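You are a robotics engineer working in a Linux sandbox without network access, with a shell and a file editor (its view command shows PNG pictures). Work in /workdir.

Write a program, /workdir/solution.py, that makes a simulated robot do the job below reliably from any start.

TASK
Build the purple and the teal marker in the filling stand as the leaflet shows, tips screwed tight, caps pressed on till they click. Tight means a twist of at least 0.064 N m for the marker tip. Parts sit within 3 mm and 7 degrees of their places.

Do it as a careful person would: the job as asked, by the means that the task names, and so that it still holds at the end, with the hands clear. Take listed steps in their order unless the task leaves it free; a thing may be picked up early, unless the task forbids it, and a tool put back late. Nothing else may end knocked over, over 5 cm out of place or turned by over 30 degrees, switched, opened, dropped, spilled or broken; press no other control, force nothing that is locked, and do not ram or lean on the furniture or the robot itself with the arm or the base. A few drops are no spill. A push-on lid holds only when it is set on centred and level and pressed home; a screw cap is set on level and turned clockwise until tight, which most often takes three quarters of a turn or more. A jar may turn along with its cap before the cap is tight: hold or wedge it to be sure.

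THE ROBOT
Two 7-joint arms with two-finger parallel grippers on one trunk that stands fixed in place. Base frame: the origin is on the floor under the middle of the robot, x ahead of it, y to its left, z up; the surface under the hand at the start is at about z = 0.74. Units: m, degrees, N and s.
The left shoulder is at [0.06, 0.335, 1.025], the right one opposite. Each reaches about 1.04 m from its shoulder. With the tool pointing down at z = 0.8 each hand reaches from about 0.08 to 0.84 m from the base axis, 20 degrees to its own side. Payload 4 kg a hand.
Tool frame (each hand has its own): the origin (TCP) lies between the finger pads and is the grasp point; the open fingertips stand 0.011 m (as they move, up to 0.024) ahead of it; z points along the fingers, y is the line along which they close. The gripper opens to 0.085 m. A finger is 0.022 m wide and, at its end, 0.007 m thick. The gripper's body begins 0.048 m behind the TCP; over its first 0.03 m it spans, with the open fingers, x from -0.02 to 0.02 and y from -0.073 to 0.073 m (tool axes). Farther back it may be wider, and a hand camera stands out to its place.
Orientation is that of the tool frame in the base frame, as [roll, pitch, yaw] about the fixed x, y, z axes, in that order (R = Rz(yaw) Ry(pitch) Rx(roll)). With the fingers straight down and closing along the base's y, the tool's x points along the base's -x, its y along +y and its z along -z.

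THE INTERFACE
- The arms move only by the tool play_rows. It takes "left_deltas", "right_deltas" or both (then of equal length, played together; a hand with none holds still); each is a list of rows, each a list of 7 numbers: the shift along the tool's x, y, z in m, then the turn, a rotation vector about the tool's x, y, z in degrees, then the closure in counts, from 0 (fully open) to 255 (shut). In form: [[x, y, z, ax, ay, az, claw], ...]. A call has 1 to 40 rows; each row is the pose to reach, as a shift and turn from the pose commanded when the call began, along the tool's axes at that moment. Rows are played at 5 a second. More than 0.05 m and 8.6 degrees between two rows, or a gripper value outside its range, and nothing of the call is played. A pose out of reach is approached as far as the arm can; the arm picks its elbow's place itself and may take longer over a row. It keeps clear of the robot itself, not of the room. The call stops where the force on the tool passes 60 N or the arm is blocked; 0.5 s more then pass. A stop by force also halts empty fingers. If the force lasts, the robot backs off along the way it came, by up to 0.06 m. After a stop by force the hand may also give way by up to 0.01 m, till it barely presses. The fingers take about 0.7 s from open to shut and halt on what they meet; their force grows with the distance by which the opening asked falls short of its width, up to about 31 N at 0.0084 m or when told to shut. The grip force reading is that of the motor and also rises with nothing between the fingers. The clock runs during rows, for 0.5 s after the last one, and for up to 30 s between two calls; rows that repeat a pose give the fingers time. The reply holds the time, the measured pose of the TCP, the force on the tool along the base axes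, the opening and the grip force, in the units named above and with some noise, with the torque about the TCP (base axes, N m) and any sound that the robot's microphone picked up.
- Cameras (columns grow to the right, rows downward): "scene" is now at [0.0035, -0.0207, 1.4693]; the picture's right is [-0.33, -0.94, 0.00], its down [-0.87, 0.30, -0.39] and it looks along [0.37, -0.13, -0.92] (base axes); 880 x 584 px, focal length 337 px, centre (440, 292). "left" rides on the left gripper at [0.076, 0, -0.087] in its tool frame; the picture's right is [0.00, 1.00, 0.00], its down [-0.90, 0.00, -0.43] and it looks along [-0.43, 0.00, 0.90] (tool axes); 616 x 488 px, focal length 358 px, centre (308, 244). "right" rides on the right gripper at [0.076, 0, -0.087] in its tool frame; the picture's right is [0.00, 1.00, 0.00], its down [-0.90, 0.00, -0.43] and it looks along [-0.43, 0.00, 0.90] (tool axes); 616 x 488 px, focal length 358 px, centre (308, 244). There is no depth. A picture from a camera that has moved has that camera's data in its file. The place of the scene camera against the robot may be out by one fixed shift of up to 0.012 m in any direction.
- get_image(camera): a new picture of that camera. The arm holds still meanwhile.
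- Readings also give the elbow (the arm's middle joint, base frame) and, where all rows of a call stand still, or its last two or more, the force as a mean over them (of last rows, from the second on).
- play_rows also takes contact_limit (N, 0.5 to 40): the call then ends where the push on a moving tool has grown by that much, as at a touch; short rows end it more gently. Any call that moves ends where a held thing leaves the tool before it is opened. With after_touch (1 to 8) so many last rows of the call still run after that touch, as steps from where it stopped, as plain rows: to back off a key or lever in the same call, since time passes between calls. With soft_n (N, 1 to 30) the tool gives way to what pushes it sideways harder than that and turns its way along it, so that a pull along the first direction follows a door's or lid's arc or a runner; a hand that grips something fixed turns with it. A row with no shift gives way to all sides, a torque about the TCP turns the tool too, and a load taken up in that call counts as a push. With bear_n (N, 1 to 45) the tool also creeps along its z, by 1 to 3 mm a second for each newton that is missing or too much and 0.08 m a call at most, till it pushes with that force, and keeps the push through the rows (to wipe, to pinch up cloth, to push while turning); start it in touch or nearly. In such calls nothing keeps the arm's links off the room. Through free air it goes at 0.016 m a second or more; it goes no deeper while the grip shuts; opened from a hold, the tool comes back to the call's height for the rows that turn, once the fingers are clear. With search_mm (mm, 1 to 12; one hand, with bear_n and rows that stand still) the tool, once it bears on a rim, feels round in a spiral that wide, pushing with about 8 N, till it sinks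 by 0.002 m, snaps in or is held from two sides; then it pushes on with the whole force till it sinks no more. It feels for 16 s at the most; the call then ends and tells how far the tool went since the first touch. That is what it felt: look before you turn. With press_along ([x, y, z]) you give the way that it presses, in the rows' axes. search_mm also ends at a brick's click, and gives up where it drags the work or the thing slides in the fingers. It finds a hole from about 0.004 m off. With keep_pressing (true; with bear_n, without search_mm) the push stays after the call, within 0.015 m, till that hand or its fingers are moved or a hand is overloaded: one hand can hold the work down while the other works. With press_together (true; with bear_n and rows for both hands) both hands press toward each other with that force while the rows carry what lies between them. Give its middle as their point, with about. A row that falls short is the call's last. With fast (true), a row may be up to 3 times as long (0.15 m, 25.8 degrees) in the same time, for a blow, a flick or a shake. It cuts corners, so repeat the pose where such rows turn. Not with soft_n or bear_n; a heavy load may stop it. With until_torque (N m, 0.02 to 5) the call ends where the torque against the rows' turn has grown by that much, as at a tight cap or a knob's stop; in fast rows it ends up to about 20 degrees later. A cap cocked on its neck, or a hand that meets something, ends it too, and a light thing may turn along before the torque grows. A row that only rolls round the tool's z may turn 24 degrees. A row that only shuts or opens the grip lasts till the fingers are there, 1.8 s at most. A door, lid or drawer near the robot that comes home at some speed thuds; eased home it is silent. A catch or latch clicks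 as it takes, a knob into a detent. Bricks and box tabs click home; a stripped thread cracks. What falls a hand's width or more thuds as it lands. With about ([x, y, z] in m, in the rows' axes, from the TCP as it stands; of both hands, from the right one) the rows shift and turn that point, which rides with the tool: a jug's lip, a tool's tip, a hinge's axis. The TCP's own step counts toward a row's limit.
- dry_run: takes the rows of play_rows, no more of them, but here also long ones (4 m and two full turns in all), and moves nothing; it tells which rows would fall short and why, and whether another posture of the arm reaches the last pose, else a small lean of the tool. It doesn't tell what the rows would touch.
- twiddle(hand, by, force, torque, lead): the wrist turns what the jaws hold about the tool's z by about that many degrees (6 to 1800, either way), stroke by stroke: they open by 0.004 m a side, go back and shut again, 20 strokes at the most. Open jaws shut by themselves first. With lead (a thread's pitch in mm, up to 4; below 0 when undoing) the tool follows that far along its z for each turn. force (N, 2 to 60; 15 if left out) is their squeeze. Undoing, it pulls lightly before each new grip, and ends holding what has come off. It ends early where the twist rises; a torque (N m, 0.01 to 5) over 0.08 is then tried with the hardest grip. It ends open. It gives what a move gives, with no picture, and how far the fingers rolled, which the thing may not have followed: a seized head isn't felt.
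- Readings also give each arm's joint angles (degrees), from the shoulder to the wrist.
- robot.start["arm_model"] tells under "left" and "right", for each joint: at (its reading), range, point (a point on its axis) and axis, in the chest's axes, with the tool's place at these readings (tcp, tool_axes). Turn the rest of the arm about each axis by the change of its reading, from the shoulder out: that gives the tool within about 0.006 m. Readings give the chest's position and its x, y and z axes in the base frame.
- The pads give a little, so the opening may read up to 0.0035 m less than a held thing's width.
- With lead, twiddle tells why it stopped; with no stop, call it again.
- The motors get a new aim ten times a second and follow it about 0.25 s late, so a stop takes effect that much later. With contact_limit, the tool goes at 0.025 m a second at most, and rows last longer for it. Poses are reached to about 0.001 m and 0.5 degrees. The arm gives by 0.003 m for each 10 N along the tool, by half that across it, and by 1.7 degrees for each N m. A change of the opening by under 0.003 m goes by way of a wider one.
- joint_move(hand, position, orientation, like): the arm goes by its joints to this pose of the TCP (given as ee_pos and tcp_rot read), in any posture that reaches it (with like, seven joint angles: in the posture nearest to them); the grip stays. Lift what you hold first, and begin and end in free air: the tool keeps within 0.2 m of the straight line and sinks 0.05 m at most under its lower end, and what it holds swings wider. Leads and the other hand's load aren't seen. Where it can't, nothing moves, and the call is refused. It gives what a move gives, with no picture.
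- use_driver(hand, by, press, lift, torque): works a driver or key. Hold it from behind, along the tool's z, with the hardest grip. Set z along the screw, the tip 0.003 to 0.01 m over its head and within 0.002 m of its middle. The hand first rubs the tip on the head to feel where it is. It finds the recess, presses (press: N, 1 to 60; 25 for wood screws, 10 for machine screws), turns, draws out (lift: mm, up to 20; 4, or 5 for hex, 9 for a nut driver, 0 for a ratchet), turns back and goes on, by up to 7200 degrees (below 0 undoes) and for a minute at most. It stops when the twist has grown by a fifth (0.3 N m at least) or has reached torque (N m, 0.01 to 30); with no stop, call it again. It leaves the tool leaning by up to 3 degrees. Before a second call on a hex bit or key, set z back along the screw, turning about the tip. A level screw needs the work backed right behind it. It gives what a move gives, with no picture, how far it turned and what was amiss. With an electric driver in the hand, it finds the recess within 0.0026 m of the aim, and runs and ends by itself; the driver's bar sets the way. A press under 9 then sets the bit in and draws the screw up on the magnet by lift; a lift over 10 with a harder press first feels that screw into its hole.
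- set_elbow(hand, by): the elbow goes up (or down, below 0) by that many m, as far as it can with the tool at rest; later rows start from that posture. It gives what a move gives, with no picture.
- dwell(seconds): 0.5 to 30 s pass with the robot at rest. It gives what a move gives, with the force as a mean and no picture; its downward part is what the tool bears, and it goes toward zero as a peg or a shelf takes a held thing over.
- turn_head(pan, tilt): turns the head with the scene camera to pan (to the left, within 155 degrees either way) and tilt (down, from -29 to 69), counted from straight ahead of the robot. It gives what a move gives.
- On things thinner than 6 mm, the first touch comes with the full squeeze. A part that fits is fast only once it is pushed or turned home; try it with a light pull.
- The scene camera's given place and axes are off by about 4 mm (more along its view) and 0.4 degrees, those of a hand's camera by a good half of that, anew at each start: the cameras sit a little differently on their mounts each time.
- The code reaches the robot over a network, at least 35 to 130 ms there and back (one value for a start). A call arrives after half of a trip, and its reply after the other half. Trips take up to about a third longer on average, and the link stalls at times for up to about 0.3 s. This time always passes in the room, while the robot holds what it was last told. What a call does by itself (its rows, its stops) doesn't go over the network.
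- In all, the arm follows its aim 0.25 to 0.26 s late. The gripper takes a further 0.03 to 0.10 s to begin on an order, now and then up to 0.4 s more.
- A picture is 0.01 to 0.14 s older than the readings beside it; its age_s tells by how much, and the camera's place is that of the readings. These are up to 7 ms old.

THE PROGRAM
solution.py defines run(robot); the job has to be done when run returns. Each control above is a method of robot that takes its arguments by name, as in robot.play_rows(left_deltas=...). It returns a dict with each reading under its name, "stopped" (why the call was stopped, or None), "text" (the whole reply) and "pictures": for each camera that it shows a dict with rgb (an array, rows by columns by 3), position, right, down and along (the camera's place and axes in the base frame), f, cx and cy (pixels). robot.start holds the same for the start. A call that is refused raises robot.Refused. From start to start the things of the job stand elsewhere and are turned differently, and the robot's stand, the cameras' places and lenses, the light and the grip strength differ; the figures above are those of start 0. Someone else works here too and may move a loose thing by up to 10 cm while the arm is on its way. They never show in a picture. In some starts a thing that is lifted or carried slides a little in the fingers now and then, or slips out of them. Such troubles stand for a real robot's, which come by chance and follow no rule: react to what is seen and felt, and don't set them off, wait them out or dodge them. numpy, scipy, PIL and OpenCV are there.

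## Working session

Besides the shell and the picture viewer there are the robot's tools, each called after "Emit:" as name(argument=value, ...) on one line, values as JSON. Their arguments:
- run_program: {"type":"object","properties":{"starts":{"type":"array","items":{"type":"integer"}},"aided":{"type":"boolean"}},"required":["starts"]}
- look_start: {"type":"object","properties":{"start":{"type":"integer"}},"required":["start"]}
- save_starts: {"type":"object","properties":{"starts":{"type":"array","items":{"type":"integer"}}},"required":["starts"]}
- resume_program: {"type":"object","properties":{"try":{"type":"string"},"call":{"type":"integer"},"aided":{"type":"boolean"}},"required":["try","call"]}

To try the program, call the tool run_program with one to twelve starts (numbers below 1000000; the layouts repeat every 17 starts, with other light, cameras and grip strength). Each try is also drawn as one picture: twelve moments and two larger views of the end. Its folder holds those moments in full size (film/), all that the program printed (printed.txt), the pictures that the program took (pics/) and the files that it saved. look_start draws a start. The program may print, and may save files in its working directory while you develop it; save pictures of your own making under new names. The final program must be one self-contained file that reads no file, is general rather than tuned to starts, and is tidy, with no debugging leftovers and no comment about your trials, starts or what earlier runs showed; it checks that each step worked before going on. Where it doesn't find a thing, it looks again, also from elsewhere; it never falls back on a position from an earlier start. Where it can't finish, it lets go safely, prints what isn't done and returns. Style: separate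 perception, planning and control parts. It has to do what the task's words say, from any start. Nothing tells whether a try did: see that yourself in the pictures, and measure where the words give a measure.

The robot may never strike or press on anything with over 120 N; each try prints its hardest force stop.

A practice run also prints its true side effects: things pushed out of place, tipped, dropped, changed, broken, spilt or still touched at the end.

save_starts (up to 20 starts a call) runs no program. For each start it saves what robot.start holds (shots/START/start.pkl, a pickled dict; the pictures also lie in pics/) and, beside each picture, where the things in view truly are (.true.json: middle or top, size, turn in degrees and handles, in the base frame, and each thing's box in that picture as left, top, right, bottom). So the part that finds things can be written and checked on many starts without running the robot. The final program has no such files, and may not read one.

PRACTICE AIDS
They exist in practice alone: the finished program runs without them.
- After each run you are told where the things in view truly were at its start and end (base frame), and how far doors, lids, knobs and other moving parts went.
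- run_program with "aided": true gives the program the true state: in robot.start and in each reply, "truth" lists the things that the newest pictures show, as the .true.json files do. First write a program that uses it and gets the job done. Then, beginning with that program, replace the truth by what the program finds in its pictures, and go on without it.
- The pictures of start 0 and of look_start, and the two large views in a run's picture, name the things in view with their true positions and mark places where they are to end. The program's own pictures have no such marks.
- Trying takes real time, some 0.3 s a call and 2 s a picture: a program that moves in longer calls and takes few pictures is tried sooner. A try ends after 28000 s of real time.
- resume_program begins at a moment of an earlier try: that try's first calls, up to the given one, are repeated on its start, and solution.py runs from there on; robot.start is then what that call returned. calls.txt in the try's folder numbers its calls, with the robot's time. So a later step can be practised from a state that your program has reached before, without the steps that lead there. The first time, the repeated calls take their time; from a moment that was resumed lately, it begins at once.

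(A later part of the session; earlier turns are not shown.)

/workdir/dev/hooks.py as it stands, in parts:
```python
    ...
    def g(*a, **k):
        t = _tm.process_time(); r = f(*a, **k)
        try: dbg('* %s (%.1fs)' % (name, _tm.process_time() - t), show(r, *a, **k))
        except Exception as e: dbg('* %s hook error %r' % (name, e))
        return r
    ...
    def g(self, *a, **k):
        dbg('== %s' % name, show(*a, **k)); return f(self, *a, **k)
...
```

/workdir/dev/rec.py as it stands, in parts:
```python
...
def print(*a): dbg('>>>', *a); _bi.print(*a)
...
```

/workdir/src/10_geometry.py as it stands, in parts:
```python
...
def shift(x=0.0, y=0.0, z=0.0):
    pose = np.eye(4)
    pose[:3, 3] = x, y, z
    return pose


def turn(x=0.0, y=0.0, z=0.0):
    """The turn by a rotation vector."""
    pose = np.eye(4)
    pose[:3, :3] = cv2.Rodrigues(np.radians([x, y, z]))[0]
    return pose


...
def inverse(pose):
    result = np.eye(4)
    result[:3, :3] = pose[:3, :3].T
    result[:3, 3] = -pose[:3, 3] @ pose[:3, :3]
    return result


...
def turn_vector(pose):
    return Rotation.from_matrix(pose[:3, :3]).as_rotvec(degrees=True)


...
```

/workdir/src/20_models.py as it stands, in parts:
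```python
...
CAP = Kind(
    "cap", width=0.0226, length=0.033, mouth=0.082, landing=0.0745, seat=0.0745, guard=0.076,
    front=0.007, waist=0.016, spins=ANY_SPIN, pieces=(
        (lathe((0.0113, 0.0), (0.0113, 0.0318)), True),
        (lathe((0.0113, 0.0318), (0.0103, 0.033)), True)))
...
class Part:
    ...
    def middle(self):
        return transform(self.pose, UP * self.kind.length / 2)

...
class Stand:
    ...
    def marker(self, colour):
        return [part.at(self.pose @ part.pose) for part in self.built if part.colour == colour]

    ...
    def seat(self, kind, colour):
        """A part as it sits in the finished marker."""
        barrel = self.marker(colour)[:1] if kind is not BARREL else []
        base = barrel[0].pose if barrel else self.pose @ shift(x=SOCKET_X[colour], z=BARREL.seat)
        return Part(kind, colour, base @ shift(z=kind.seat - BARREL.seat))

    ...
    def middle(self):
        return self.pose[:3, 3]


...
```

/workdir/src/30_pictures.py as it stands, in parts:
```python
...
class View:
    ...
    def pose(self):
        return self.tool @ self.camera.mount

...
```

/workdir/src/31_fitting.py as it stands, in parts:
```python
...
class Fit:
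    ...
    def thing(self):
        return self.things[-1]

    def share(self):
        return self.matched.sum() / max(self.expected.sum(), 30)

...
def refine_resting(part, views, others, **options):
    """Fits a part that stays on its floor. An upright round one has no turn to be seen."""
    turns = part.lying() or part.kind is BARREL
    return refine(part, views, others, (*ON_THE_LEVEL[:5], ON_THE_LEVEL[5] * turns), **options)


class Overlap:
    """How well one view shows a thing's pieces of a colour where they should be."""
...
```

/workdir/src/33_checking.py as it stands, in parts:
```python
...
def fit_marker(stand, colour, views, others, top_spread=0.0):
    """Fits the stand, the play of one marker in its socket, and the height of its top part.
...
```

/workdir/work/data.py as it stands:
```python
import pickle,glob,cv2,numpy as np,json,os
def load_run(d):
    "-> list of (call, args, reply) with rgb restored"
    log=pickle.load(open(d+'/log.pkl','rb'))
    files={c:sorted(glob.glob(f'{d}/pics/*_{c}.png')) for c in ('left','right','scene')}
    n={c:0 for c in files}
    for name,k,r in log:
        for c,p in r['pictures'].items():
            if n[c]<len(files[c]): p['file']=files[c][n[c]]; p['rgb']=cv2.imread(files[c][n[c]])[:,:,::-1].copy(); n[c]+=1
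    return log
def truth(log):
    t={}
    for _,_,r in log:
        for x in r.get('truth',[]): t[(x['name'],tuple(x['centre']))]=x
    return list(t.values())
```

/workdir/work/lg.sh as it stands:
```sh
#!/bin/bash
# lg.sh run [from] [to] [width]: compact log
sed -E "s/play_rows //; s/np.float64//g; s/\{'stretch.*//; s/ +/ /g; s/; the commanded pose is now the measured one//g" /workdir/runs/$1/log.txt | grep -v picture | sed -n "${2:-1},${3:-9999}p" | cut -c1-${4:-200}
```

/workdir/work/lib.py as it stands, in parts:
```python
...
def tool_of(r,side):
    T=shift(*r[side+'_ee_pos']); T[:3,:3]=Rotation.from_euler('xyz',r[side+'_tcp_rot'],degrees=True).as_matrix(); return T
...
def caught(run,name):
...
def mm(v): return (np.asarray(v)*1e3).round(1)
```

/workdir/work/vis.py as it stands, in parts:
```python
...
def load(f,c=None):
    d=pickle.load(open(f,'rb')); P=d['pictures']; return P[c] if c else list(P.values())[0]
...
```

View /workdir/work/a.png

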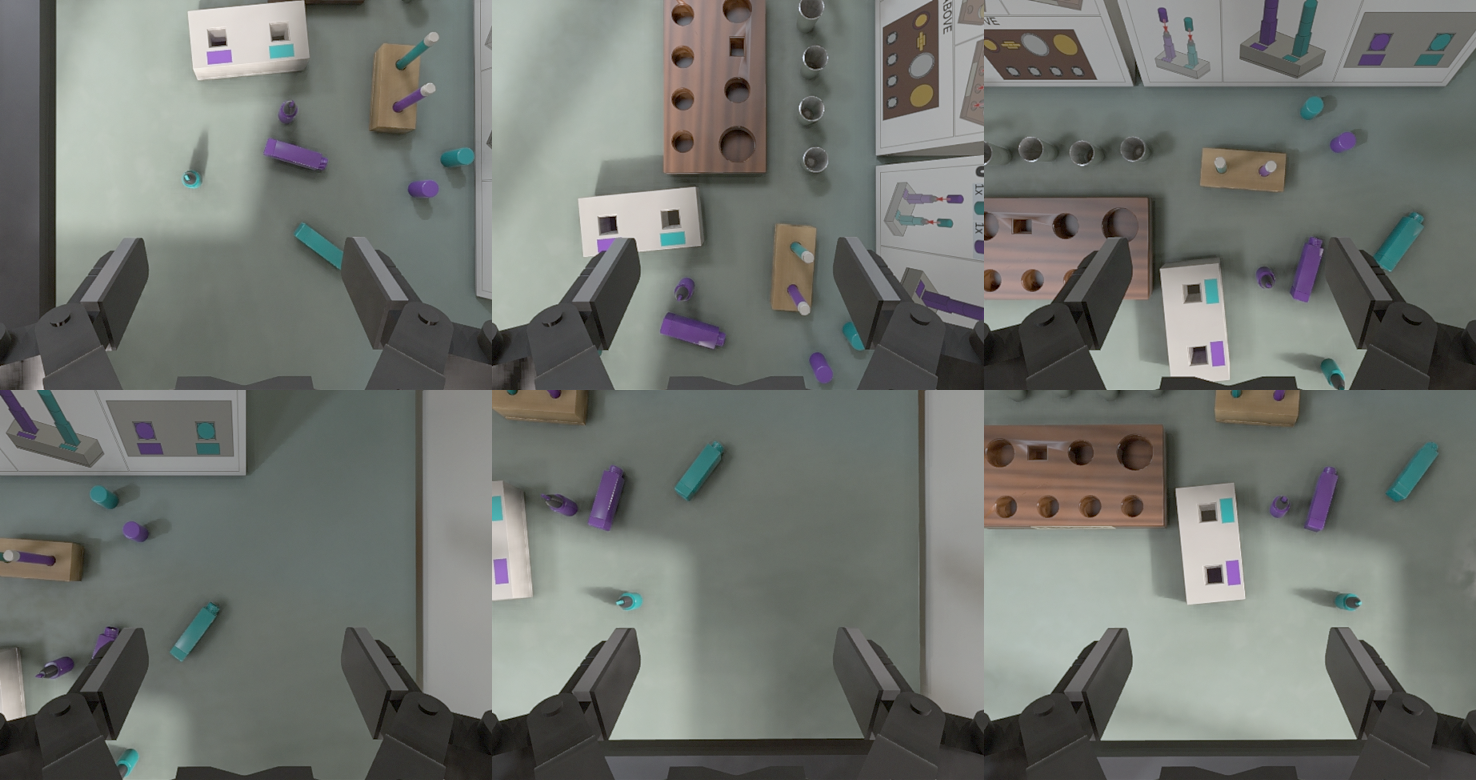

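```bash
cd /workdir/work; python - <<'E'
import pickle
log=pickle.load(open('/workdir/runs/014_start1/log.pkl','rb'))
seen=set()
for i,(n,k,r) in enumerate(log):
    ks=tuple(sorted(x for x in r if not x.startswith(('left_','right_','chest'))))
    if ks not in seen or 'heard' in r['text'] or 'search_mm' in k:
        seen.add(ks); print(i,n,{a:b for a,b in k.items() if 'deltas' not in a},{x:r[x] for x in ks if x not in('text','pictures','truth','arm_model')})
E
./lg.sh 014_start1 | grep -n -A22 "insert goal" | sed -n 1,75p | cut -c1-230
```

```text
0 start {} {'head pan, tilt': [-6.6, 55.8], 'stopped': None, 'time': 0.0}
1 play_rows {} {'head pan, tilt': [-6.6, 55.8], "left joints allow a turn about the tool's z of": [90.0, -250.0], 'stopped': None, 'time': 3.6}
3 play_rows {} {'head pan, tilt': [-6.6, 55.8], "right joints allow a turn about the tool's z of": [270.0, -170.0], 'stopped': None, 'time': 10.7}
4 get_image {'camera': 'right'} {'stopped': None, 'taken': ''}
22 set_elbow {'hand': 'right', 'by': 0.08361284695589853} {'head pan, tilt': [-6.6, 55.8], 'stopped': None, 'time': 45.5}
53 play_rows {} {'head pan, tilt': [-6.6, 55.8], 'heard': 'thud', "right joints allow a turn about the tool's z of": [220.0, -210.0], 'stopped': 'stopped in row 23 (right hand): the held thing left the tool; the commanded pose is now the measured one', 'stopped in row 23 (right hand)': 'the held thing left the tool; the commanded pose is now the measured one', 'time': 107.6}
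112 play_rows {'contact_limit': 4.0} {'head pan, tilt': [-6.6, 55.8], "left joints allow a turn about the tool's z of": [150.0, -260.0], 'stopped': "stopped in row 4 (left hand): the force on the tool changed by as much as was asked; the commanded pose now lies on the row's line, as far along as the tool got", 'stopped in row 4 (left hand)': "the force on the tool changed by as much as was asked; the commanded pose now lies on the row's line, as far along as the tool got", 'time': 220.1}
114 play_rows {'bear_n': 6, 'press_along': [0.7058715706786809, -0.0012362856114763177, 0.7083387588615343], 'search_mm': 4} {'head pan, tilt': [-6.6, 55.8], "left joints allow a turn about the tool's z of": [150.0, -260.0], 'stopped': 'stopped in row 8 (left hand): it sank and bears again, or is held from two sides; the commanded pose is now the measured one', 'stopped in row 8 (left hand)': 'it sank and bears again, or is held from two sides; the commanded pose is now the measured one', 'the left tool went since the first touch': [-0.0003, 0.0004, -0.0273], 'time': 226.3}
141 play_rows {'contact_limit': 4.0} {'head pan, tilt': [-6.6, 55.8], "left joints allow a turn about the tool's z of": [150.0, -320.0], 'stopped': "stopped in row 3 (left hand): the force on the tool changed by as much as was asked; the commanded pose now lies on the row's line, as far along as the tool got", 'stopped in row 3 (left hand)': "the force on the tool changed by as much as was asked; the commanded pose now lies on the row's line, as far along as the tool got", 'time': 264.0}
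143 play_rows {'bear_n': 6, 'press_along': [-0.13398618541829205, 0.0017295910885909982, 0.9909816903614925], 'search_mm': 4} {'head pan, tilt': [-6.6, 55.8], "left joints allow a turn about the tool's z of": [150.0, -320.0], 'stopped': None, 'the left tool went since the first touch': [0.0004, 0.0001, -0.0002], 'time': 282.2}
144 play_rows {'contact_limit': 4.0} {'head pan, tilt': [-6.6, 55.8], "left joints allow a turn about the tool's z of": [150.0, -320.0], 'stopped': "stopped in row 2 (left hand): the force on the tool changed by as much as was asked; the commanded pose now lies on the row's line, as far along as the tool got", 'stopped in row 2 (left hand)': "the force on the tool changed by as much as was asked; the commanded pose now lies on the row's line, as far along as the tool got", 'time': 283.2}
175 play_rows {'contact_limit': 4.0} {'head pan, tilt': [-6.6, 55.8], "left joints allow a turn about the tool's z of": [170.0, -310.0], 'stopped': "stopped in row 6 (left hand): the force on the tool changed by as much as was asked; the commanded pose now lies on the row's line, as far along as the tool got", 'stopped in row 6 (left hand)': "the force on the tool changed by as much as was asked; the commanded pose now lies on the row's line, as far along as the tool got", 'time': 329.6}
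177 play_rows {'bear_n': 6, 'press_along': [-0.16332596224162227, -0.001721892378658274, 0.9865706589720195], 'search_mm': 4} {'head pan, tilt': [-6.6, 55.8], "left joints allow a turn about the tool's z of": [170.0, -310.0], 'stopped': None, 'the left tool went since the first touch': [-0.0006, -0.0007, -0.0567], 'time': 346.5}
233 twiddle {'hand': 'left', 'by': 1137.0050792587292, 'torque': 0.12, 'lead': 2.0} {'fingers rolled': 930.0, 'head pan, tilt': [-6.6, 55.8], 'stopped': None, 'strokes': 6, 'time': 491.8}
371 play_rows {} {'head pan, tilt': [-6.6, 55.8], 'heard': 'thud', "left joints allow a turn about the tool's z of": [170.0, -230.0], 'stopped': 'stopped in row 8 (left hand): the held thing left the tool; the commanded pose is now the measured one', 'stopped in row 8 (left hand)': 'the held thing left the tool; the commanded pose is now the measured one', 'time': 854.6}
35:-- insert goal [395.7 100.9 808.5] off [ 0.3 -0.3 33.2]
36- #37 t=74.7 r 13 {'contact_limit': 4.0} [0.3969, 0.1013, 0.8088] [-179.7, 55.4, -174.3] F [2.2, -1.2, 1.4] w 0.0208 J [93, 53, 20, 113, 90, 37, 19] E [0.05, 0.01, 1.28] 
37--- inserted off [1.2 0.4 0.3]
38- #38 t=76.1 r 3 [0.3958, 0.102, 0.8085] [179.4, 55.5, -175.0] F [-0.3, -1.0, -0.5] w 0.0348 J [93, 53, 21, 113, 91, 37, 18] E [0.05, 0.01, 1.28] 
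39- #39 t=78.2 r 8 [0.3953, 0.1024, 0.8689] [179.4, 55.5, -175.1] F [1.1, -0.3, -0.2] w 0.0348 J [92, 44, 20, 113, 84, 39, 30] E [0.05, -0.03, 1.32] 
40-== inspect purple barrel
41- #40 t=84.0 r 26 [0.4133, 0.1119, 0.896] [178.2, 0.5, 99.6] F [0.4, 0.3, 0.3] w 0.0851 J [50, 41, -4, 74, 5, 63, 45] E [0.24, -0.12, 1.34] 
42- #41 t=85.2 r 3 [0.4143, 0.1132, 0.8845] [-179.9, -0.1, 95.7] F [-0.3, -0.8, -0.9] w 0.0851 J [49, 43, -4, 74, 3, 64, 43] E [0.25, -0.12, 1.34] 
43- #43 t=89.2 r 16 [0.4252, 0.104, 0.8842] [-179.9, 0.2, 6.0] F [0.1, 0.3, -0.2] w 0.0851 J [60, 43, 19, 74, -14, 65, -34] E [0.21, -0.08, 1.33] 
44-* fit_marker (0.0s) (array([ 0.9, -0.1, 0. ]), (0.17), 'seat', array([415.5, 102.7]), array([116, 201]), array([142, 235]))
45-* measure_top (0.1s) ('over seat', (-1.4))
46-== take cost 2.3 right teal barrel tool [ 570.4 -181.1 768. ] yaw 143 tilt 35 lean 55 spin None lying True 
47- #45 t=94.3 r 19 [0.5706, -0.1805, 0.8787] [-179.7, 35.0, -36.6] F [-0.3, 0.1, 0.3] w 0.0369 J [10, 59, 18, 52, -34, 100, -31] E [0.42, -0.27, 1.24] 
48-* track_resting (0.0s) (array([ 557.9, -171.6, 750.3]), 'moved', array([ 0.2, -0.1, 0. ]), (0.0))
49- #47 t=95.8 r 4 [0.5702, -0.1812, 0.7979] [179.6, 35.0, -37.0] F [-0.2, 0.4, -0.8] w 0.0369 J [10, 65, 17, 55, -34, 93, -28] E [0.44, -0.27, 1.2] 
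50- #48 t=97.7 r 7 {'contact_limit': 4.0} [0.5718, -0.1816, 0.7705] [-179.6, 34.7, -36.5] F [0.0, 0.7, 1.0] w 0.0369 J [11, 67, 18, 56, -36, 90, -26] E [0.44, -0.26, 1.18] 
51-* track_resting (0.0s) (array([ 557.6, -171.3, 750.3]), 'moved', array([-0.3, 0.3, 0. ]), (0.1))
52- #50 t=98.8 r 2 [0.5699, -0.1806, 0.7675] [-180.0, 35.2, -36.7] F [-0.2, -0.8, 0.1] w 0.0369 J [11, 68, 18, 56, -36, 91, -26] E [0.44, -0.26, 1.18] 
53- #51 t=100.6 r 3 [0.57, -0.1806, 0.7676] [-180.0, 35.2, -36.7] F [0.6, 0.2, 0.5] w 0.0209 J [11, 68, 18, 56, -36, 91, -26] E [0.44, -0.26, 1.18] 
54- #52 t=102.5 r 7 [0.5695, -0.1808, 0.8077] [-180.0, 35.2, -36.7] F [0.2, -1.1, 0.6] w 0.0209 J [11, 64, 18, 55, -35, 94, -27] E [0.43, -0.26, 1.2] 
55-== seat cost 1.4 right teal barrel tool [497.2 92.8 806.3] yaw -85 tilt 55 lean 55 spin 270 lying False 
56- #53 t=107.6 r 28 [0.5357, -0.0531, 0.9145] [-138.3, 0.9, 25.4] F [-0.6, 0.5, -0.2] w 0.0001 J [9, 47, -1, 75, -40, 77, 32] E [0.36, -0.29, 1.31] stopped in row 23 (right hand): the held thing left th
57- #54 dwell t=108.6 r 0 {'seconds': 0.5} [0.5359, -0.0533, 0.9144] [-138.3, 0.9, 25.4] F [1.3, -0.7, 0.0] w 0.0001 J [9, 47, -1, 75, -40, 77, 32] E [0.37, -0.29, 1.31] 
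--
116:-- insert goal [497. 91.9 808.4] off [ 0.4 0.1 33.5]
117- #112 t=220.1 l 13 {'contact_limit': 4.0} [0.4976, 0.0932, 0.8364] [179.9, 44.8, -84.9] F [-0.1, 1.6, 0.1] w 0.0209 J [59, 66, 35, 59, 2, 92, 51] E [0.27, 0.0, 1.19] stopped in row 4 (left hand): the 
118- #113 dwell t=221.2 r 0 {'seconds': 0.5} [0.2694, -0.3593, 1.0593] [-179.9, -0.4, -0.2] F [-0.3, 0.6, -0.2] w 0.0851 J [21, -15, 21, 116, 6, 78, -2] E [-0.04, -0.37, 1.43] 
119- #114 t=226.3 l 8 {'bear_n': 6, 'press_along': [0.7058715706786809, -0.0012362856114763177, 0.7083387588615343], 'search_mm': 4} [0.4973, 0.0934, 0.809] [179.9, 45.2, -84.9] F [0.5, 0.7, -0.1] w 0.020
120- #115 dwell t=227.4 r 0 {'seconds': 0.5} [0.2694, -0.3593, 1.0593] [-179.9, -0.4, -0.2] F [-0.2, 0.0, 0.3] w 0.0851 J [21, -15, 21, 116, 6, 78, -2] E [-0.04, -0.37, 1.43] 
121--- inserted off [0.3 1.4 0.6]
122- #116 t=228.7 l 3 [0.4973, 0.0933, 0.809] [179.9, 45.1, -84.9] F [-0.6, -0.5, -0.6] w 0.0349 J [58, 68, 34, 59, 1, 90, 50] E [0.27, -0.0, 1.18] 
123- #117 t=230.7 l 7 [0.4974, 0.0925, 0.8693] [179.9, 45.1, -84.9] F [-0.7, 0.6, -0.6] w 0.0349 J [58, 63, 34, 58, 4, 95, 52] E [0.26, 0.01, 1.21] 
124-== inspect teal barrel
125- #118 t=233.9 l 13 [0.4987, 0.1003, 0.8843] [-179.8, 0.3, -72.2] F [-0.7, -0.2, -0.1] w 0.0853 J [44, 36, 27, 91, -18, 57, 60] E [0.24, 0.16, 1.36] 
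126- #120 t=237.7 l 16 [0.5047, 0.1134, 0.8835] [179.8, 0.2, 17.6] F [-0.2, -0.5, 0.5] w 0.0853 J [55, 41, 50, 92, -35, 63, -14] E [0.23, 0.1, 1.34] 
127- #121 set_elbow t=239.4 l 0 {'hand': 'left', 'by': 0.04253037497904088} [0.505, 0.1135, 0.8838] [179.8, 0.1, 17.6] F [-0.2, -0.5, -0.3] w 0.0853 J [43, 36, 27, 91, -19, 57, -27] E [0.25, 0.17, 1.37] 
128-* fit_marker (0.1s) (array([-0.1, -0.1, 0. ]), (0.21), 'seat', array([495.5, 109.6]), array([229, 193]), array([316, 280]))
129-* measure_top (0.1s) ('over seat', (-0.8))
130-== take cost 0.1 left purple cartridge tool [651.9 15.7 834.1] yaw 120 tilt 12 lean 12 spin None lying False 
131- #123 t=243.8 l 15 [0.6517, 0.0159, 0.9434] [179.9, -12.0, -59.9] F [0.1, 0.2, -0.3] w 0.0283 J [26, 47, 4, 55, -11, 69, 39] E [0.34, 0.2, 1.31] 
132-* track_resting (0.0s) (array([652.7, 16.7, 789.8]), 'moved', array([0.8, 1.1, 0. ]), (0.0))
133- #125 t=245.1 l 3 [0.6519, 0.0162, 0.8717] [179.9, -12.0, -59.9] F [-0.1, 1.2, 0.6] w 0.0283 J [26, 50, 3, 62, -11, 59, 41] E [0.35, 0.19, 1.29] 
134- #126 t=247.4 l 9 {'contact_limit': 4.0} [0.6534, 0.0167, 0.836] [179.9, -12.1, -59.9] F [0.0, 0.5, 0.5] w 0.0283 J [26, 53, 3, 64, -11, 54, 41] E [0.36, 0.19, 1.28] 
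135-* track_resting (0.0s) (array([651.8, 16.2, 789.8]), 'moved', array([-0.9, -0.5, 0. ]), (0.0))
136- #128 t=248.5 l 2 [0.652, 0.0165, 0.8338] [-179.8, -11.6, -60.4] F [-0.4, -0.7, 0.4] w 0.0283 J [26, 53, 3, 64, -11, 54, 42] E [0.36, 0.19, 1.27] 
137- #129 t=250.1 l 3 [0.652, 0.0165, 0.834] [-179.8, -11.7, -60.4] F [-0.5, -0.1, 0.0] w 0.0117 J [26, 53, 3, 64, -11, 54, 42] E [0.36, 0.19, 1.27] 
138- #130 t=252.2 l 8 [0.6521, 0.0167, 0.8742] [-179.7, -11.6, -60.4] F [-0.1, -0.3, -1.0] w 0.0117 J [27, 50, 4, 61, -12, 59, 41] E [0.35, 0.19, 1.29] 
--
154:-- insert goal [415.5 102.2 862.6] off [-0.5 0.3 64.1]
155- #141 t=264.0 l 23 {'contact_limit': 4.0} [0.4156, 0.1024, 0.9236] [180.0, -7.7, -114.8] F [-0.5, 0.2, 1.1] w 0.0117 J [18, 23, -11, 102, -4, 54, 88] E [0.22, 0.28, 1.41] stopped in row 3 (left hand):
156- #142 dwell t=265.0 r 0 {'seconds': 0.5} [0.2694, -0.3593, 1.0593] [-179.9, -0.4, -0.2] F [-0.2, 0.2, 0.7] w 0.0851 J [21, -15, 21, 116, 6, 78, -2] E [-0.04, -0.37, 1.43] 
157- #143 t=282.2 l 8 {'bear_n': 6, 'press_along': [-0.13398618541829205, 0.0017295910885909982, 0.9909816903614925], 'search_mm': 4} [0.4167, 0.1026, 0.9231] [-179.6, -7.8, -115.4] F [-0.3, 0.3, 5.2] w 0
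158- #144 t=283.2 l 22 {'contact_limit': 4.0} [0.4175, 0.1024, 0.9235] [-179.7, -7.8, -115.0] F [-0.5, 0.4, 1.0] w 0.0117 J [17, 24, -13, 102, -3, 54, 88] E [0.22, 0.28, 1.41] stopped in row 2 (left hand)
159- #145 dwell t=284.2 r 0 {'seconds': 0.5} [0.2694, -0.3593, 1.0593] [-179.9, -0.4, -0.2] F [-0.3, -0.5, -1.3] w 0.0851 J [21, -15, 21, 116, 6, 78, -2] E [-0.04, -0.37, 1.43] 
160--- inserted off [ 1.1 0.4 60.8]
161->>> purple cartridge: it does not go in
162- #146 t=286.4 l 8 [0.4169, 0.1029, 0.9936] [-179.9, -7.8, -114.5] F [0.6, 0.2, 0.3] w 0.0117 J [17, 19, -13, 95, -4, 66, 87] E [0.19, 0.29, 1.42] 
163-== survey purple cartridge
164- #147 t=288.6 l 8 [0.4492, -0.0692, 1.0268] [179.7, -25.5, -90.2] F [0.0, -0.2, 0.1] w 0.0117 J [25, 26, -15, 84, -17, 57, 61] E [0.22, 0.26, 1.4] 
165- #149 t=291.2 l 10 [0.5783, 0.1703, 1.0291] [-179.9, -25.5, -89.8] F [-1.1, -0.4, -0.1] w 0.0117 J [-3, 31, -11, 74, -21, 74, 90] E [0.28, 0.35, 1.38] 
166- #151 t=295.1 l 16 [0.5904, 0.0607, 1.0299] [-179.7, -25.9, -0.4] F [-0.6, 0.5, -0.2] w 0.0117 J [48, 26, 22, 83, 5, 50, -32] E [0.19, 0.19, 1.4] 
167- #153 t=297.8 l 10 [0.5677, -0.2066, 1.0291] [179.6, -25.5, 0.2] F [-0.5, -0.6, -1.1] w 0.0117 J [60, 54, 22, 30, 1, 81, -50] E [0.23, 0.04, 1.27] 
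168- #155 t=301.1 l 13 [0.3682, -0.2215, 1.1493] [-179.7, -25.5, 0.0] F [-0.1, 0.6, 0.1] w 0.0117 J [79, 42, 22, 33, 8, 96, -62] E [0.12, 0.06, 1.34] 
169- #157 t=305.1 l 17 [0.3687, 0.08, 1.028] [-180.0, -25.5, 0.0] F [0.0, 0.3, -0.5] w 0.0117 J [82, 3, 29, 114, 25, 51, -67] E [0.07, 0.31, 1.45] 
170-* find_stand (0.4s) (array([455.8, 106.1, 777.8]), (5.4))
171-* find_parts (4.6s) teal cap [737.9 -49.7 756.3] | purple cap [691.4 -91.9 756.3] | purple tip [504.2 42.1 767.3] | teal cartridge [656.5 71.5 789.8] | teal tip [379. -77.7 767.3]
172-== seat cost 0.0 left purple cartridge tool [415.6 101.8 862.6] yaw 65 tilt 8 lean 8 spin 60 lying False 
173- #159 t=314.0 l 15 [0.4073, 0.0981, 0.965] [-178.0, -6.0, -94.3] F [0.0, 0.0, 0.1] w 0.0117 J [46, 17, 21, 104, -13, 57, 74] E [0.15, 0.24, 1.43] 
174- #160 t=315.5 l 5 [0.416, 0.1019, 0.9518] [180.0, -7.3, -114.8] F [0.7, 0.1, -0.1] w 0.0117 J [40, 21, 18, 100, -16, 61, 99] E [0.18, 0.24, 1.42] 
175-* track_held (0.3s) ('foot', array([-17.2, 0. , 85.5]), 'moved', array([-4.5, -0.1, -4.2]), array([ 0. , -5.6, -0. ]))
176-== seat cost 0.0 left purple cartridge tool [416.3 105.2 863.2] yaw 80 tilt 13 lean 13 spin 75 lying False 
--
195:-- insert goal [415. 98.7 862.8] off [-0.3 0.2 72.3]
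196- #175 t=329.6 l 26 {'contact_limit': 4.0} [0.4162, 0.0991, 0.9261] [179.9, -9.3, -99.7] F [-0.5, 0.2, 0.8] w 0.0117 J [41, 22, 20, 105, -21, 54, 89] E [0.18, 0.23, 1.41] stopped in row 6 (left hand): 
197- #176 dwell t=330.7 r 0 {'seconds': 0.5} [0.2694, -0.3593, 1.0593] [-179.9, -0.4, -0.2] F [-0.7, 0.3, -0.1] w 0.0851 J [21, -15, 21, 116, 6, 78, -2] E [-0.04, -0.37, 1.43] 
```

```bash
cd /workdir/work; cat > t17.py <<'E'
from lib import *
import sys
log=pickle.load(open(f'/workdir/runs/{sys.argv[1]}/log.pkl','rb')); last=log[0][2]
for i,(n,k,r) in enumerate(log):
    if n=='play_rows':
        side='left' if 'left_deltas' in k else 'right'; row=k[side+'_deltas'][-1]
        T0=tool_of(last,side); G=T0@shift(*row[:3])@turn(*row[3:6]); T1=tool_of(r,side)
        d=G[:3,3]-T0[:3,3]
        if np.linalg.norm(d)<0.12 and not r['stopped'] and 'bear_n' not in k and i<int(sys.argv[2]):
            print(i,side[0],'CL' if 'contact_limit' in k else '  ',len(k[side+'_deltas']),'move',mm(d),'err',mm(T1[:3,3]-G[:3,3]),turn_vector(T1@inverse(G)).round(1),'claw',round(row[6]))
    if 'right_ee_pos' in r: last=r
E
python t17.py 014_start1 262
```

```text
2 l    14 move [-97.3  48.8  20.6] err [-0.5 -0.5  0.2] [-0.3  0.1 -0.2] claw 0
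3 r    16 move [  5.9 -11.6 -64.6] err [ 0.  -0.   0.3] [ 0.1 -0.1 -0. ] claw 0
7 r    16 move [  9.7 -48.1   1. ] err [0.7 1.6 0.9] [ 0.   0.1 -0. ] claw 0
15 r    14 move [39.8 41.1  2.4] err [ 0.2 -1.7  0.1] [ 0.1  0.3 -0. ] claw 0
26 r    3 move [  1.1   0.5 -79.4] err [-0.1  0.6 -0.9] [0.1 0.2 0.1] claw 144
27 r CL 7 move [  0.1  -0.6 -27.1] err [0.4 0.4 1.4] [0.1 0.2 0. ] claw 144
29 r    2 move [-0.4 -0.3 -3.4] err [ 0.4 -0.5  0.2] [-0.  -0.3  0.2] claw 144
30 r    3 move [0. 0. 0.] err [0. 0. 0.] [0. 0. 0.] claw 255
31 r    8 move [ 0. -0. 40.] err [0.3 0.9 0.1] [0. 0. 0.] claw 255
34 r    2 move [ -1.2   0.6 -18. ] err [-0.2 -0.1  0. ] [-0.1 -0.1 -0.1] claw 255
36 r    2 move [-0.4  0.2 -7. ] err [ 0.3 -0.3  0.2] [-0.2 -0.1 -0. ] claw 255
37 r CL 13 move [ -0.3   0.3 -33.2] err [1.2 0.4 0.3] [-0.2 -0.   0.3] claw 255
38 r    3 move [0. 0. 0.] err [-1.1  0.7 -0.3] [ 0.5 -0.1  0. ] claw 150
39 r    8 move [-0. -0. 60.] err [-0.5  0.4  0.4] [-0.   0.  -0.1] claw 150
40 r    26 move [18.  10.1 27.6] err [ 0.  -0.6 -0.5] [-0.3  0.   0.2] claw 0
41 r    3 move [  0.7   1.  -11.8] err [0.3 0.3 0.3] [ 0.1  0.1 -0.3] claw 0
43 r    16 move [10.9 -9.3 -0.3] err [ 0.   0.1 -0. ] [0.1 0.2 0. ] claw 0
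47 r    4 move [  0.1  -0.7 -80.7] err [-0.5 -0.  -0.1] [-0.3  0.2 -0. ] claw 144
48 r CL 7 move [  0.5   0.  -27.9] err [ 1.1 -0.4  0.5] [ 0.1 -0.4  0. ] claw 144
50 r    2 move [-1.4  0.8 -2.5] err [-0.5  0.2 -0.5] [ 0.1  0.2 -0.1] claw 144
51 r    3 move [0. 0. 0.] err [0.1 0.  0.1] [0. 0. 0.] claw 255
52 r    7 move [ 0.  0. 40.] err [-0.5 -0.2  0.1] [0. 0. 0.] claw 255
55 r    2 move [0. 0. 0.] err [0. 0. 0.] [0. 0. 0.] claw 219
56 r    8 move [ 0.  0. 70.] err [ 0.3 -0.4  1.3] [-0.1 -0.   0. ] claw 219
61 r    16 move [  8.  -49.2  -0. ] err [-1.3 -0.4  0.9] [ 0.2 -0.1  0.2] claw 0
84 l    3 move [  0.1  -0.1 -79.6] err [-0.7  0.3  0.3] [-0.1  0.   0.2] claw 144
85 l CL 7 move [  0.7  -0.3 -28.2] err [0.4 0.  0.3] [ 0.   0.  -0.3] claw 144
87 l    2 move [-0.4 -0.9 -2.3] err [-0.  -0.1  0.4] [0.  0.  0.2] claw 144
88 l    3 move [0. 0. 0.] err [0.  0.  0.1] [-0.1  0.   0. ] claw 255
89 l    8 move [ 0.  0. 40.] err [ 0.1  0.5 -0.7] [ 0.1 -0.  -0. ] claw 255
92 l    4 move [  0.7   0.5 -89.7] err [-0.4 -0.3  0.4] [ 0.1 -0.1  0. ] claw 255
93 l CL 12 move [  0.4   0.3 -20.4] err [ 0.4 -0.2 -0.1] [ 0.1  0.3 -0. ] claw 255
94 l    3 move [0. 0. 0.] err [0.3 0.7 0.2] [0. 0. 0.] claw 150
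95 l    8 move [-0.  0. 60.] err [ 0.4 -0.8  0.9] [0. 0. 0.] claw 150
96 l    16 move [-3.4 -2.7 58.9] err [-0.4  1.3 -0.7] [-0.2  0.1 -0.1] claw 144
97 l    14 move [ -2.5  -3.6 -11.3] err [-0.1 -0.8 -0.4] [ 0.1 -0.2  0.3] claw 144
100 l    3 move [  2.4   2.2 -79.8] err [ 0.7  1.4 -0.7] [ 0.1 -0.1 -0.1] claw 144
101 l CL 7 move [ -0.7  -1.4 -27.4] err [-0.4 -0.4  0.2] [ 0.1 -0.1 -0.1] claw 144
103 l    2 move [ 0.3  0.3 -2.2] err [ 0.  -0.7  0.1] [ 0.1 -0.2 -0. ] claw 144
104 l    3 move [0. 0. 0.] err [0.  0.  0.1] [0. 0. 0.] claw 255
105 l    8 move [ 0. -0. 40.] err [-0.3  0.2  0.2] [ 0.  -0.  -0.1] claw 255
107 l    4 move [  4.2  22.4 -50.4] err [-0.2 -0.5 -0.6] [-0.3 -0.2  0.3] claw 255
109 l    2 move [  0.1  -0.5 -19.3] err [ 0.  -0.6 -0.4] [ 0.2 -0.1 -0.2] claw 255
111 l    2 move [ 0.2  0.2 -6.6] err [0.4 0.1 0.5] [-0.2  0.1  0. ] claw 255
116 l    3 move [0. 0. 0.] err [0. 0. 0.] [0. 0. 0.] claw 150
117 l    7 move [ 0. -0. 60.] err [ 0.1 -0.8  0.3] [0. 0. 0.] claw 150
118 l    13 move [ 1.1  7.7 14.9] err [0.2 0.1 0.1] [ 0.3 -0.1  0.1] claw 0
120 l    16 move [ 6.4 12.7 -0.1] err [-0.4  0.4 -0.7] [-0.3  0.1 -0.1] claw 0
125 l    3 move [  1.    0.8 -71.9] err [-0.8 -0.5  0.2] [-0.   0.1  0.1] claw 171
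126 l CL 9 move [  0.8   0.5 -35.6] err [ 0.7 -0.  -0.1] [-0.1  0.   0.1] claw 171
128 l    2 move [-1.6 -0.5 -1.9] err [ 0.2  0.3 -0.3] [ 0.4  0.  -0.4] claw 171
129 l    3 move [0. 0. 0.] err [0.  0.  0.2] [-0.1 -0.  -0. ] claw 255
130 l    8 move [ 0. -0. 40.] err [0.1 0.2 0.2] [ 0.1 -0.   0. ] claw 255
133 l    6 move [ 1.6  2.8 -1.9] err [ 0.3  0.1 -0. ] [-0.3 -0.1 -0. ] claw 255
135 l    6 move [-1.5 -2.7  4.8] err [ 0.1  0.6 -0.1] [ 0.1 -0.1 -0. ] claw 255
137 l    2 move [  0.3  -0.5 -20. ] err [-0.2  0.7  0.1] [-0.2 -0.  -0. ] claw 255
139 l    2 move [ 0.4 -0.6 -5.7] err [ 0.4 -0.9 -0.7] [ 0.4 -0.1  0.1] claw 255
140 l    2 move [-0.4  0.9  0.7] err [-0.5  0.3  0.7] [-0.1 -0.  -0. ] claw 255
146 l    8 move [ 0.  0. 70.] err [0.3 0.3 0.2] [0.1 0.3 0.5] claw 255
151 l    16 move [  10.6 -110.3   -0.5] err [1.5 0.7 1.3] [ 0.3 -0.4 -0.3] claw 255
159 l    15 move [ 38.6  18.  -62.9] err [ 0.   0.1 -0.1] [-0.3  0.3  0.2] claw 255
160 l    5 move [  8.3   3.7 -13.4] err [0.4 0.1 0.2] [ 0.3 -0.1 -0.2] claw 255
162 l    6 move [ 0.3  3.3 -3.5] err [ 0.  -0.4  0.3] [-0.2 -0.2 -0. ] claw 255
164 l    7 move [-0.4 -1.9  4.4] err [ 0.1 -0.7 -0.9] [ 0.1 -0.1 -0.1] claw 255
166 l    2 move [ -0.2   0.7 -19. ] err [-1.2 -0.1 -0.1] [-0.1  0.2  0. ] claw 255
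167 l    2 move [1.2 0.1 0.1] err [ 0.6 -0.3  0.6] [-0.1  0.2  0. ] claw 255
169 l    6 move [-1.1 -2.6 25.2] err [-0.8  0.8 -0.3] [ 0.4 -0.4  0.1] claw 255
171 l    2 move [  0.7   0.  -21.9] err [ 1.1  0.4 -0.2] [-0.2  0.1  0. ] claw 255
172 l    2 move [-1.1 -0.4  0.2] err [-0.6 -0.4 -0.3] [-0.2  0.1  0. ] claw 255
174 l    2 move [ 0.4 -1.7 -1.7] err [-0.3  0.2  0.4] [0.3 0.  0.1] claw 255
178 l CL 4 move [ 0.  -0.  -6.5] err [ 0.1  0.3 -0. ] [0. 0. 0.] claw 255
179 l    3 move [0. 0. 0.] err [-0.1 -0.8 -0.2] [0. 0. 0.] claw 177
180 l    7 move [ 0.  0. 60.] err [ 0.2  0.5 -0.1] [-0.1  0.  -0.1] claw 177
181 l    7 move [  1.3  -5.6 -26.7] err [ 0.1 -0.4 -0. ] [ 0.1  0.2 -0. ] claw 0
183 l    16 move [ 7.8 12.5  0. ] err [ 0.2  0.2 -0. ] [ 0.1  0.  -0.1] claw 0
187 l    3 move [15.2 -2.5  3.2] err [-0.1 -0.3 -0.3] [-0.   0.1 -0. ] claw 171
189 l    3 move [  0.1   0.3 -72.3] err [0.3 0.8 0.1] [-0.   0.1 -0. ] claw 171
190 l CL 9 move [ -0.3  -0.8 -35.5] err [-0.9 -1.4  0.1] [-0.   0.2 -0. ] claw 171
192 l    2 move [ 0.8  2.1 -2.1] err [ 0.7  0.7 -0.2] [-0.1 -0.4 -0. ] claw 171
193 l    2 move [-0.7 -0.7  0.2] err [-0.4 -0.2 -0.1] [-0.   0.1 -0. ] claw 171
194 l    3 move [0. 0. 0.] err [ 0.   0.  -0.1] [0. 0. 0.] claw 255
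195 l    8 move [ 0. -0. 40.] err [-0.   0.   0.2] [0. 0. 0.] claw 255
198 l    2 move [  0.9  -0.1 -20.7] err [ 1.   0.4 -0.1] [ 0.2 -0.  -0.1] claw 255
199 l    2 move [-1.  -0.4  0.1] err [ 0.2 -0.1 -0.4] [-0.3  0.   0.4] claw 255
201 l    2 move [-0.2  0.1 -5.9] err [-0.7 -0.2  0.1] [ 0.1 -0.  -0.1] claw 255
202 l CL 22 move [  0.7   0.2 -60.8] err [0.5 0.2 0.4] [ 0.2  0.1 -0.2] claw 255
203 l    3 move [0. 0. 0.] err [0.  0.  0.1] [0. 0. 0.] claw 177
204 l    8 move [ 0.  0. 60.] err [ 0.3  0.6 -1. ] [-0.  -0.1  0. ] claw 177
205 l    7 move [  2.5 -10.4 -26.2] err [-0.7 -0.7  0.5] [ 0.1 -0.3  0.2] claw 0
207 l    16 move [ 7.3 13.5 -0.5] err [ 0.3  0.2 -0.4] [-0.2  0.   0.2] claw 0
209 l    15 move [ -1.3 -61.9 -14.8] err [0.7 0.3 0.3] [ 0.4  0.3 -0.2] claw 138
210 l    4 move [-0.9 -9.1 -2.5] err [-0.7 -0.6 -0. ] [-0.2 -0.1 -0.1] claw 138
212 l    3 move [  0.7   1.  -50.3] err [0.7 1.  0.8] [-0.2 -0.1 -0.1] claw 138
213 l CL 13 move [ -0.7  -1.  -58.5] err [-0.6 -0.4 -1.2] [-0.2 -0.1 -0.1] claw 138
215 l    2 move [ 0.6  0.6 -0.8] err [-0.5  0.1  0.4] [0.2 0.2 0.3] claw 138
216 l    3 move [0. 0. 0.] err [ 0.5 -0.2  0.4] [0. 0. 0.] claw 255
217 l    8 move [ 0. -0. 40.] err [ 0.1 -0.1 -0.6] [0. 0. 0.] claw 255
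220 l    2 move [ -0.4  -0.3 -20.6] err [-0.8 -0.7 -0.2] [-0.   0.   0.2] claw 255
221 l    2 move [0.8 0.7 0.2] err [0.5 0.1 0.1] [-0.   0.   0.2] claw 255
223 l    2 move [ -0.7  -0.7 -20.7] err [-0.5 -0.3 -0. ] [ 0.2 -0.  -0.3] claw 255
224 l    2 move [0.5 0.3 0. ] err [ 0.6  0.3 -0. ] [ 0.2 -0.  -0.3] claw 255
225 l    2 move [-0.6 -0.3  0. ] err [-0.3 -0.3 -0.1] [-0.3  0.   0.2] claw 255
226 l CL 4 move [ 0.3  0.3 -6.9] err [ 0.  -0.2  1.2] [-0.   0.   0.2] claw 255
227 l    3 move [0. 0. 0.] err [ 0.1 -0.2 -0.9] [0.1 0.1 0. ] claw 144
228 l    8 move [ 0.  0. 60.] err [-0.   1.2 -0.4] [-0.1 -0.1 -0. ] claw 144
229 l    16 move [  0.6  -0.2 -10.9] err [0.  0.2 0.7] [ 0.2 -0.1  0. ] claw 156
231 l    2 move [ -0.2   0.4 -22.7] err [ 0.1 -0.8  0.1] [ 0.1  0.2 -0.1] claw 156
232 l CL 7 move [ -0.1   0.8 -28.1] err [-0.2 -0.3 -0.2] [ 0.1  0.2 -0.1] claw 156
235 l    3 move [0. 0. 0.] err [0. 0. 0.] [0. 0. 0.] claw 144
236 l    7 move [ 0. -0. 60.] err [ 1.1 -0.5  0.8] [-0.1 -0.   0. ] claw 144
238 l    17 move [ 0.6 -9.3 36.3] err [-0.9  0.9 -0.4] [-0.   0.1 -0.1] claw 0
240 l    16 move [ 8.8 11.2  0.4] err [-0.3 -0.1  0.4] [0.1 0.1 0.2] claw 0
242 l    15 move [ -26.9 -106.7  -39.5] err [ 0.1 -0.1 -0.6] [-0.  -0.1 -0.4] claw 138
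243 l    12 move [-19.3 -76.1 -30.6] err [ 0.6 -0.5  0.9] [-0.1  0.1  0.2] claw 138
245 l    3 move [ -0.3   0.8 -51.2] err [ 0.4  0.4 -0. ] [-0.1  0.1  0.3] claw 138
246 l CL 13 move [ -0.4  -0.4 -57.7] err [-0.1  0.2 -0.3] [-0.   0.1 -0.2] claw 138
248 l    2 move [ 0.2 -0.4 -1.7] err [-0.3  0.7 -0.4] [-0.   0.1 -0.2] claw 138
249 l    2 move [ 0.3 -0.7  0.4] err [ 0.1 -0.7 -0. ] [ 0.4 -0.5  0.3] claw 138
250 l    2 move [-0.1  0.7  0. ] err [0.5 0.3 0.2] [-0.   0.1 -0.2] claw 138
251 l    3 move [0. 0. 0.] err [0.1 0.  0. ] [0. 0. 0.] claw 255
252 l    8 move [ 0.  0. 40.] err [-0.  -0.4  0.7] [-0.1  0.   0. ] claw 255
255 l    2 move [  1.2  -0.3 -21. ] err [ 0.  -0.  -0.1] [-0.4 -0.   0. ] claw 255
257 l    2 move [ -0.   -0.1 -21. ] err [-0.1 -0.1 -0.2] [0.1 0.3 0.1] claw 255
260 l    3 move [0. 0. 0.] err [0. 0. 0.] [0. 0. 0.] claw 144
261 l    7 move [ 0. -0. 60.] err [ 1.  -0.6 -0.2] [-0.  -0.1 -0. ] claw 144
```

```bash
cd /workdir/work; cat > t18.py <<'E'
from lib import *
for i,(p,vs,o),r in caught('014_start1','track_resting'):
    f=refine_resting(p,vs,o,reaches=(12,6,3,2)); g=refine_resting(f.thing,vs,o,reaches=(3,2),sharp=True)
    ov=Overlap(vs[-1],g.thing,p.colour,o)
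    print(i,p,len(vs),mm(f.thing.middle()[:2]),mm(g.thing.middle()[:2]),'%.2f %.2f ov %.2f %.2f'%(f.share(),g.share(),ov.score,ov.filled))
F0=fit_edges
for i,a,r in caught('014_start1','fit_marker')[:40]:
    st,c,vs,o=a[:4]
    if len(vs)>1: continue
    s1,f1=fit_marker(st,c,vs,o)
    fit_edges=lambda m,n,v,o,reaches:F0(m,n,v,o,(3,2),True)
    s2,f2=fit_marker(s1,c,vs,o); fit_edges=F0
    print(i,c,len(st.marker(c)),mm(s1.seat(CAP,c).pose[:2,3]),mm(s2.seat(CAP,c).pose[:2,3]),'%.2f %.2f'%(f1.share(),f2.share()),f1.expected)
E
python t18.py
```

```text
25 purple barrel 1 [520.  -45.3] [520.2 -45.2] 0.95 0.74 ov 0.96 0.98
28 purple barrel 2 [520.1 -45.2] [520.2 -45.2] 0.88 0.86 ov 0.97 0.98
46 teal barrel 1 [ 558.2 -171.9] [ 558.1 -171.8] 0.87 0.86 ov 0.95 0.96
49 teal barrel 2 [ 558.1 -171.7] [ 557.7 -171.4] 0.64 0.73 ov 0.59 0.60
83 teal barrel 1 [581.8  64.7] [581.8  64.6] 0.99 0.92 ov 0.95 0.98
86 teal barrel 2 [581.9  64.6] [581.9  64.6] 0.78 0.75 ov 0.69 0.70
99 teal barrel 1 [ 434.4 -198.7] [ 434.4 -198.7] 0.99 0.94 ov 0.97 0.99
102 teal barrel 2 [ 434.4 -198.6] [ 434.3 -198.7] 0.98 0.84 ov 0.97 0.98
124 purple cartridge 1 [651.8  16.2] [651.8  16.2] 0.06 0.69 ov 0.67 0.67
127 purple cartridge 2 [651.8  16.3] [651.8  16.3] 0.46 0.82 ov 0.81 0.81
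188 teal cartridge 1 [656.5  71.5] [656.6  72.2] 0.00 0.83 ov 0.55 0.55
191 teal cartridge 2 [656.4  72.2] [656.3  72.2] 0.10 0.78 ov 0.67 0.67
211 purple tip 1 [504.3  42.3] [504.3  42.3] 0.90 0.82 ov 0.89 0.90
214 purple tip 2 [504.2  42.8] [504.3  42.8] 0.72 0.77 ov 0.90 0.90
244 teal tip 1 [379.3 -77.4] [379.3 -77.4] 0.91 0.78 ov 0.87 0.88
247 teal tip 2 [379.4 -77.6] [379.4 -77.5] 0.76 0.80 ov 0.86 0.87
280 purple cap 1 [691.3 -91.4] [691.7 -92. ] 0.60 0.79 ov 0.92 0.92
283 purple cap 2 [691.4 -91.3] [691.7 -91.6] 0.51 0.80 ov 0.91 0.91
33 purple 0 [415.3 102.6] [415.3 102.6] 0.97 0.97 [90]
35 purple 0 [415.  102.8] [415.  102.8] 0.96 0.96 [83]
108 teal 0 [495.1 110.1] [495.1 110.1] 0.78 0.78 [375]
110 teal 0 [495.4 109.9] [495.4 109.9] 0.77 0.77 [381]
136 purple 1 [415.7 102.8] [415.7 102.9] 0.78 0.80 [216]
138 purple 1 [415.8 103. ] [415.8 103.1] 0.77 0.77 [233]
165 purple 1 [415.8 102.8] [415.8 102.7] 0.84 0.83 [213]
170 purple 1 [415.6 102.7] [415.6 102.7] 0.78 0.80 [209]
173 purple 1 [415.7 102.5] [415.7 102.5] 0.81 0.81 [232]
197 teal 1 [495.7 109.7] [495.8 109.6] 0.76 0.76 [218]
200 teal 1 [495.8 109.6] [495.8 109.5] 0.75 0.75 [237]
219 purple 2 [415.4 102.9] [415.4 102.9] 0.76 0.76 [245]
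222 purple 2 [415.6 102.7] [415.6 102.7] 0.73 0.72 [263]
230 purple 3 [415.2 103.4] [415.  103.5] 0.71 0.72 [380]
254 teal 2 [495.8 109.7] [495.9 109.7] 0.66 0.66 [387]
256 teal 2 [495.9 109.6] [495.9 109.6] 0.62 0.62 [454]
263 teal 3 [495.1 110.3] [494.9 110.4] 0.76 0.75 [264]
300 purple 3 [415.6 102.7] [415.7 102.6] 0.88 0.88 [174]
```

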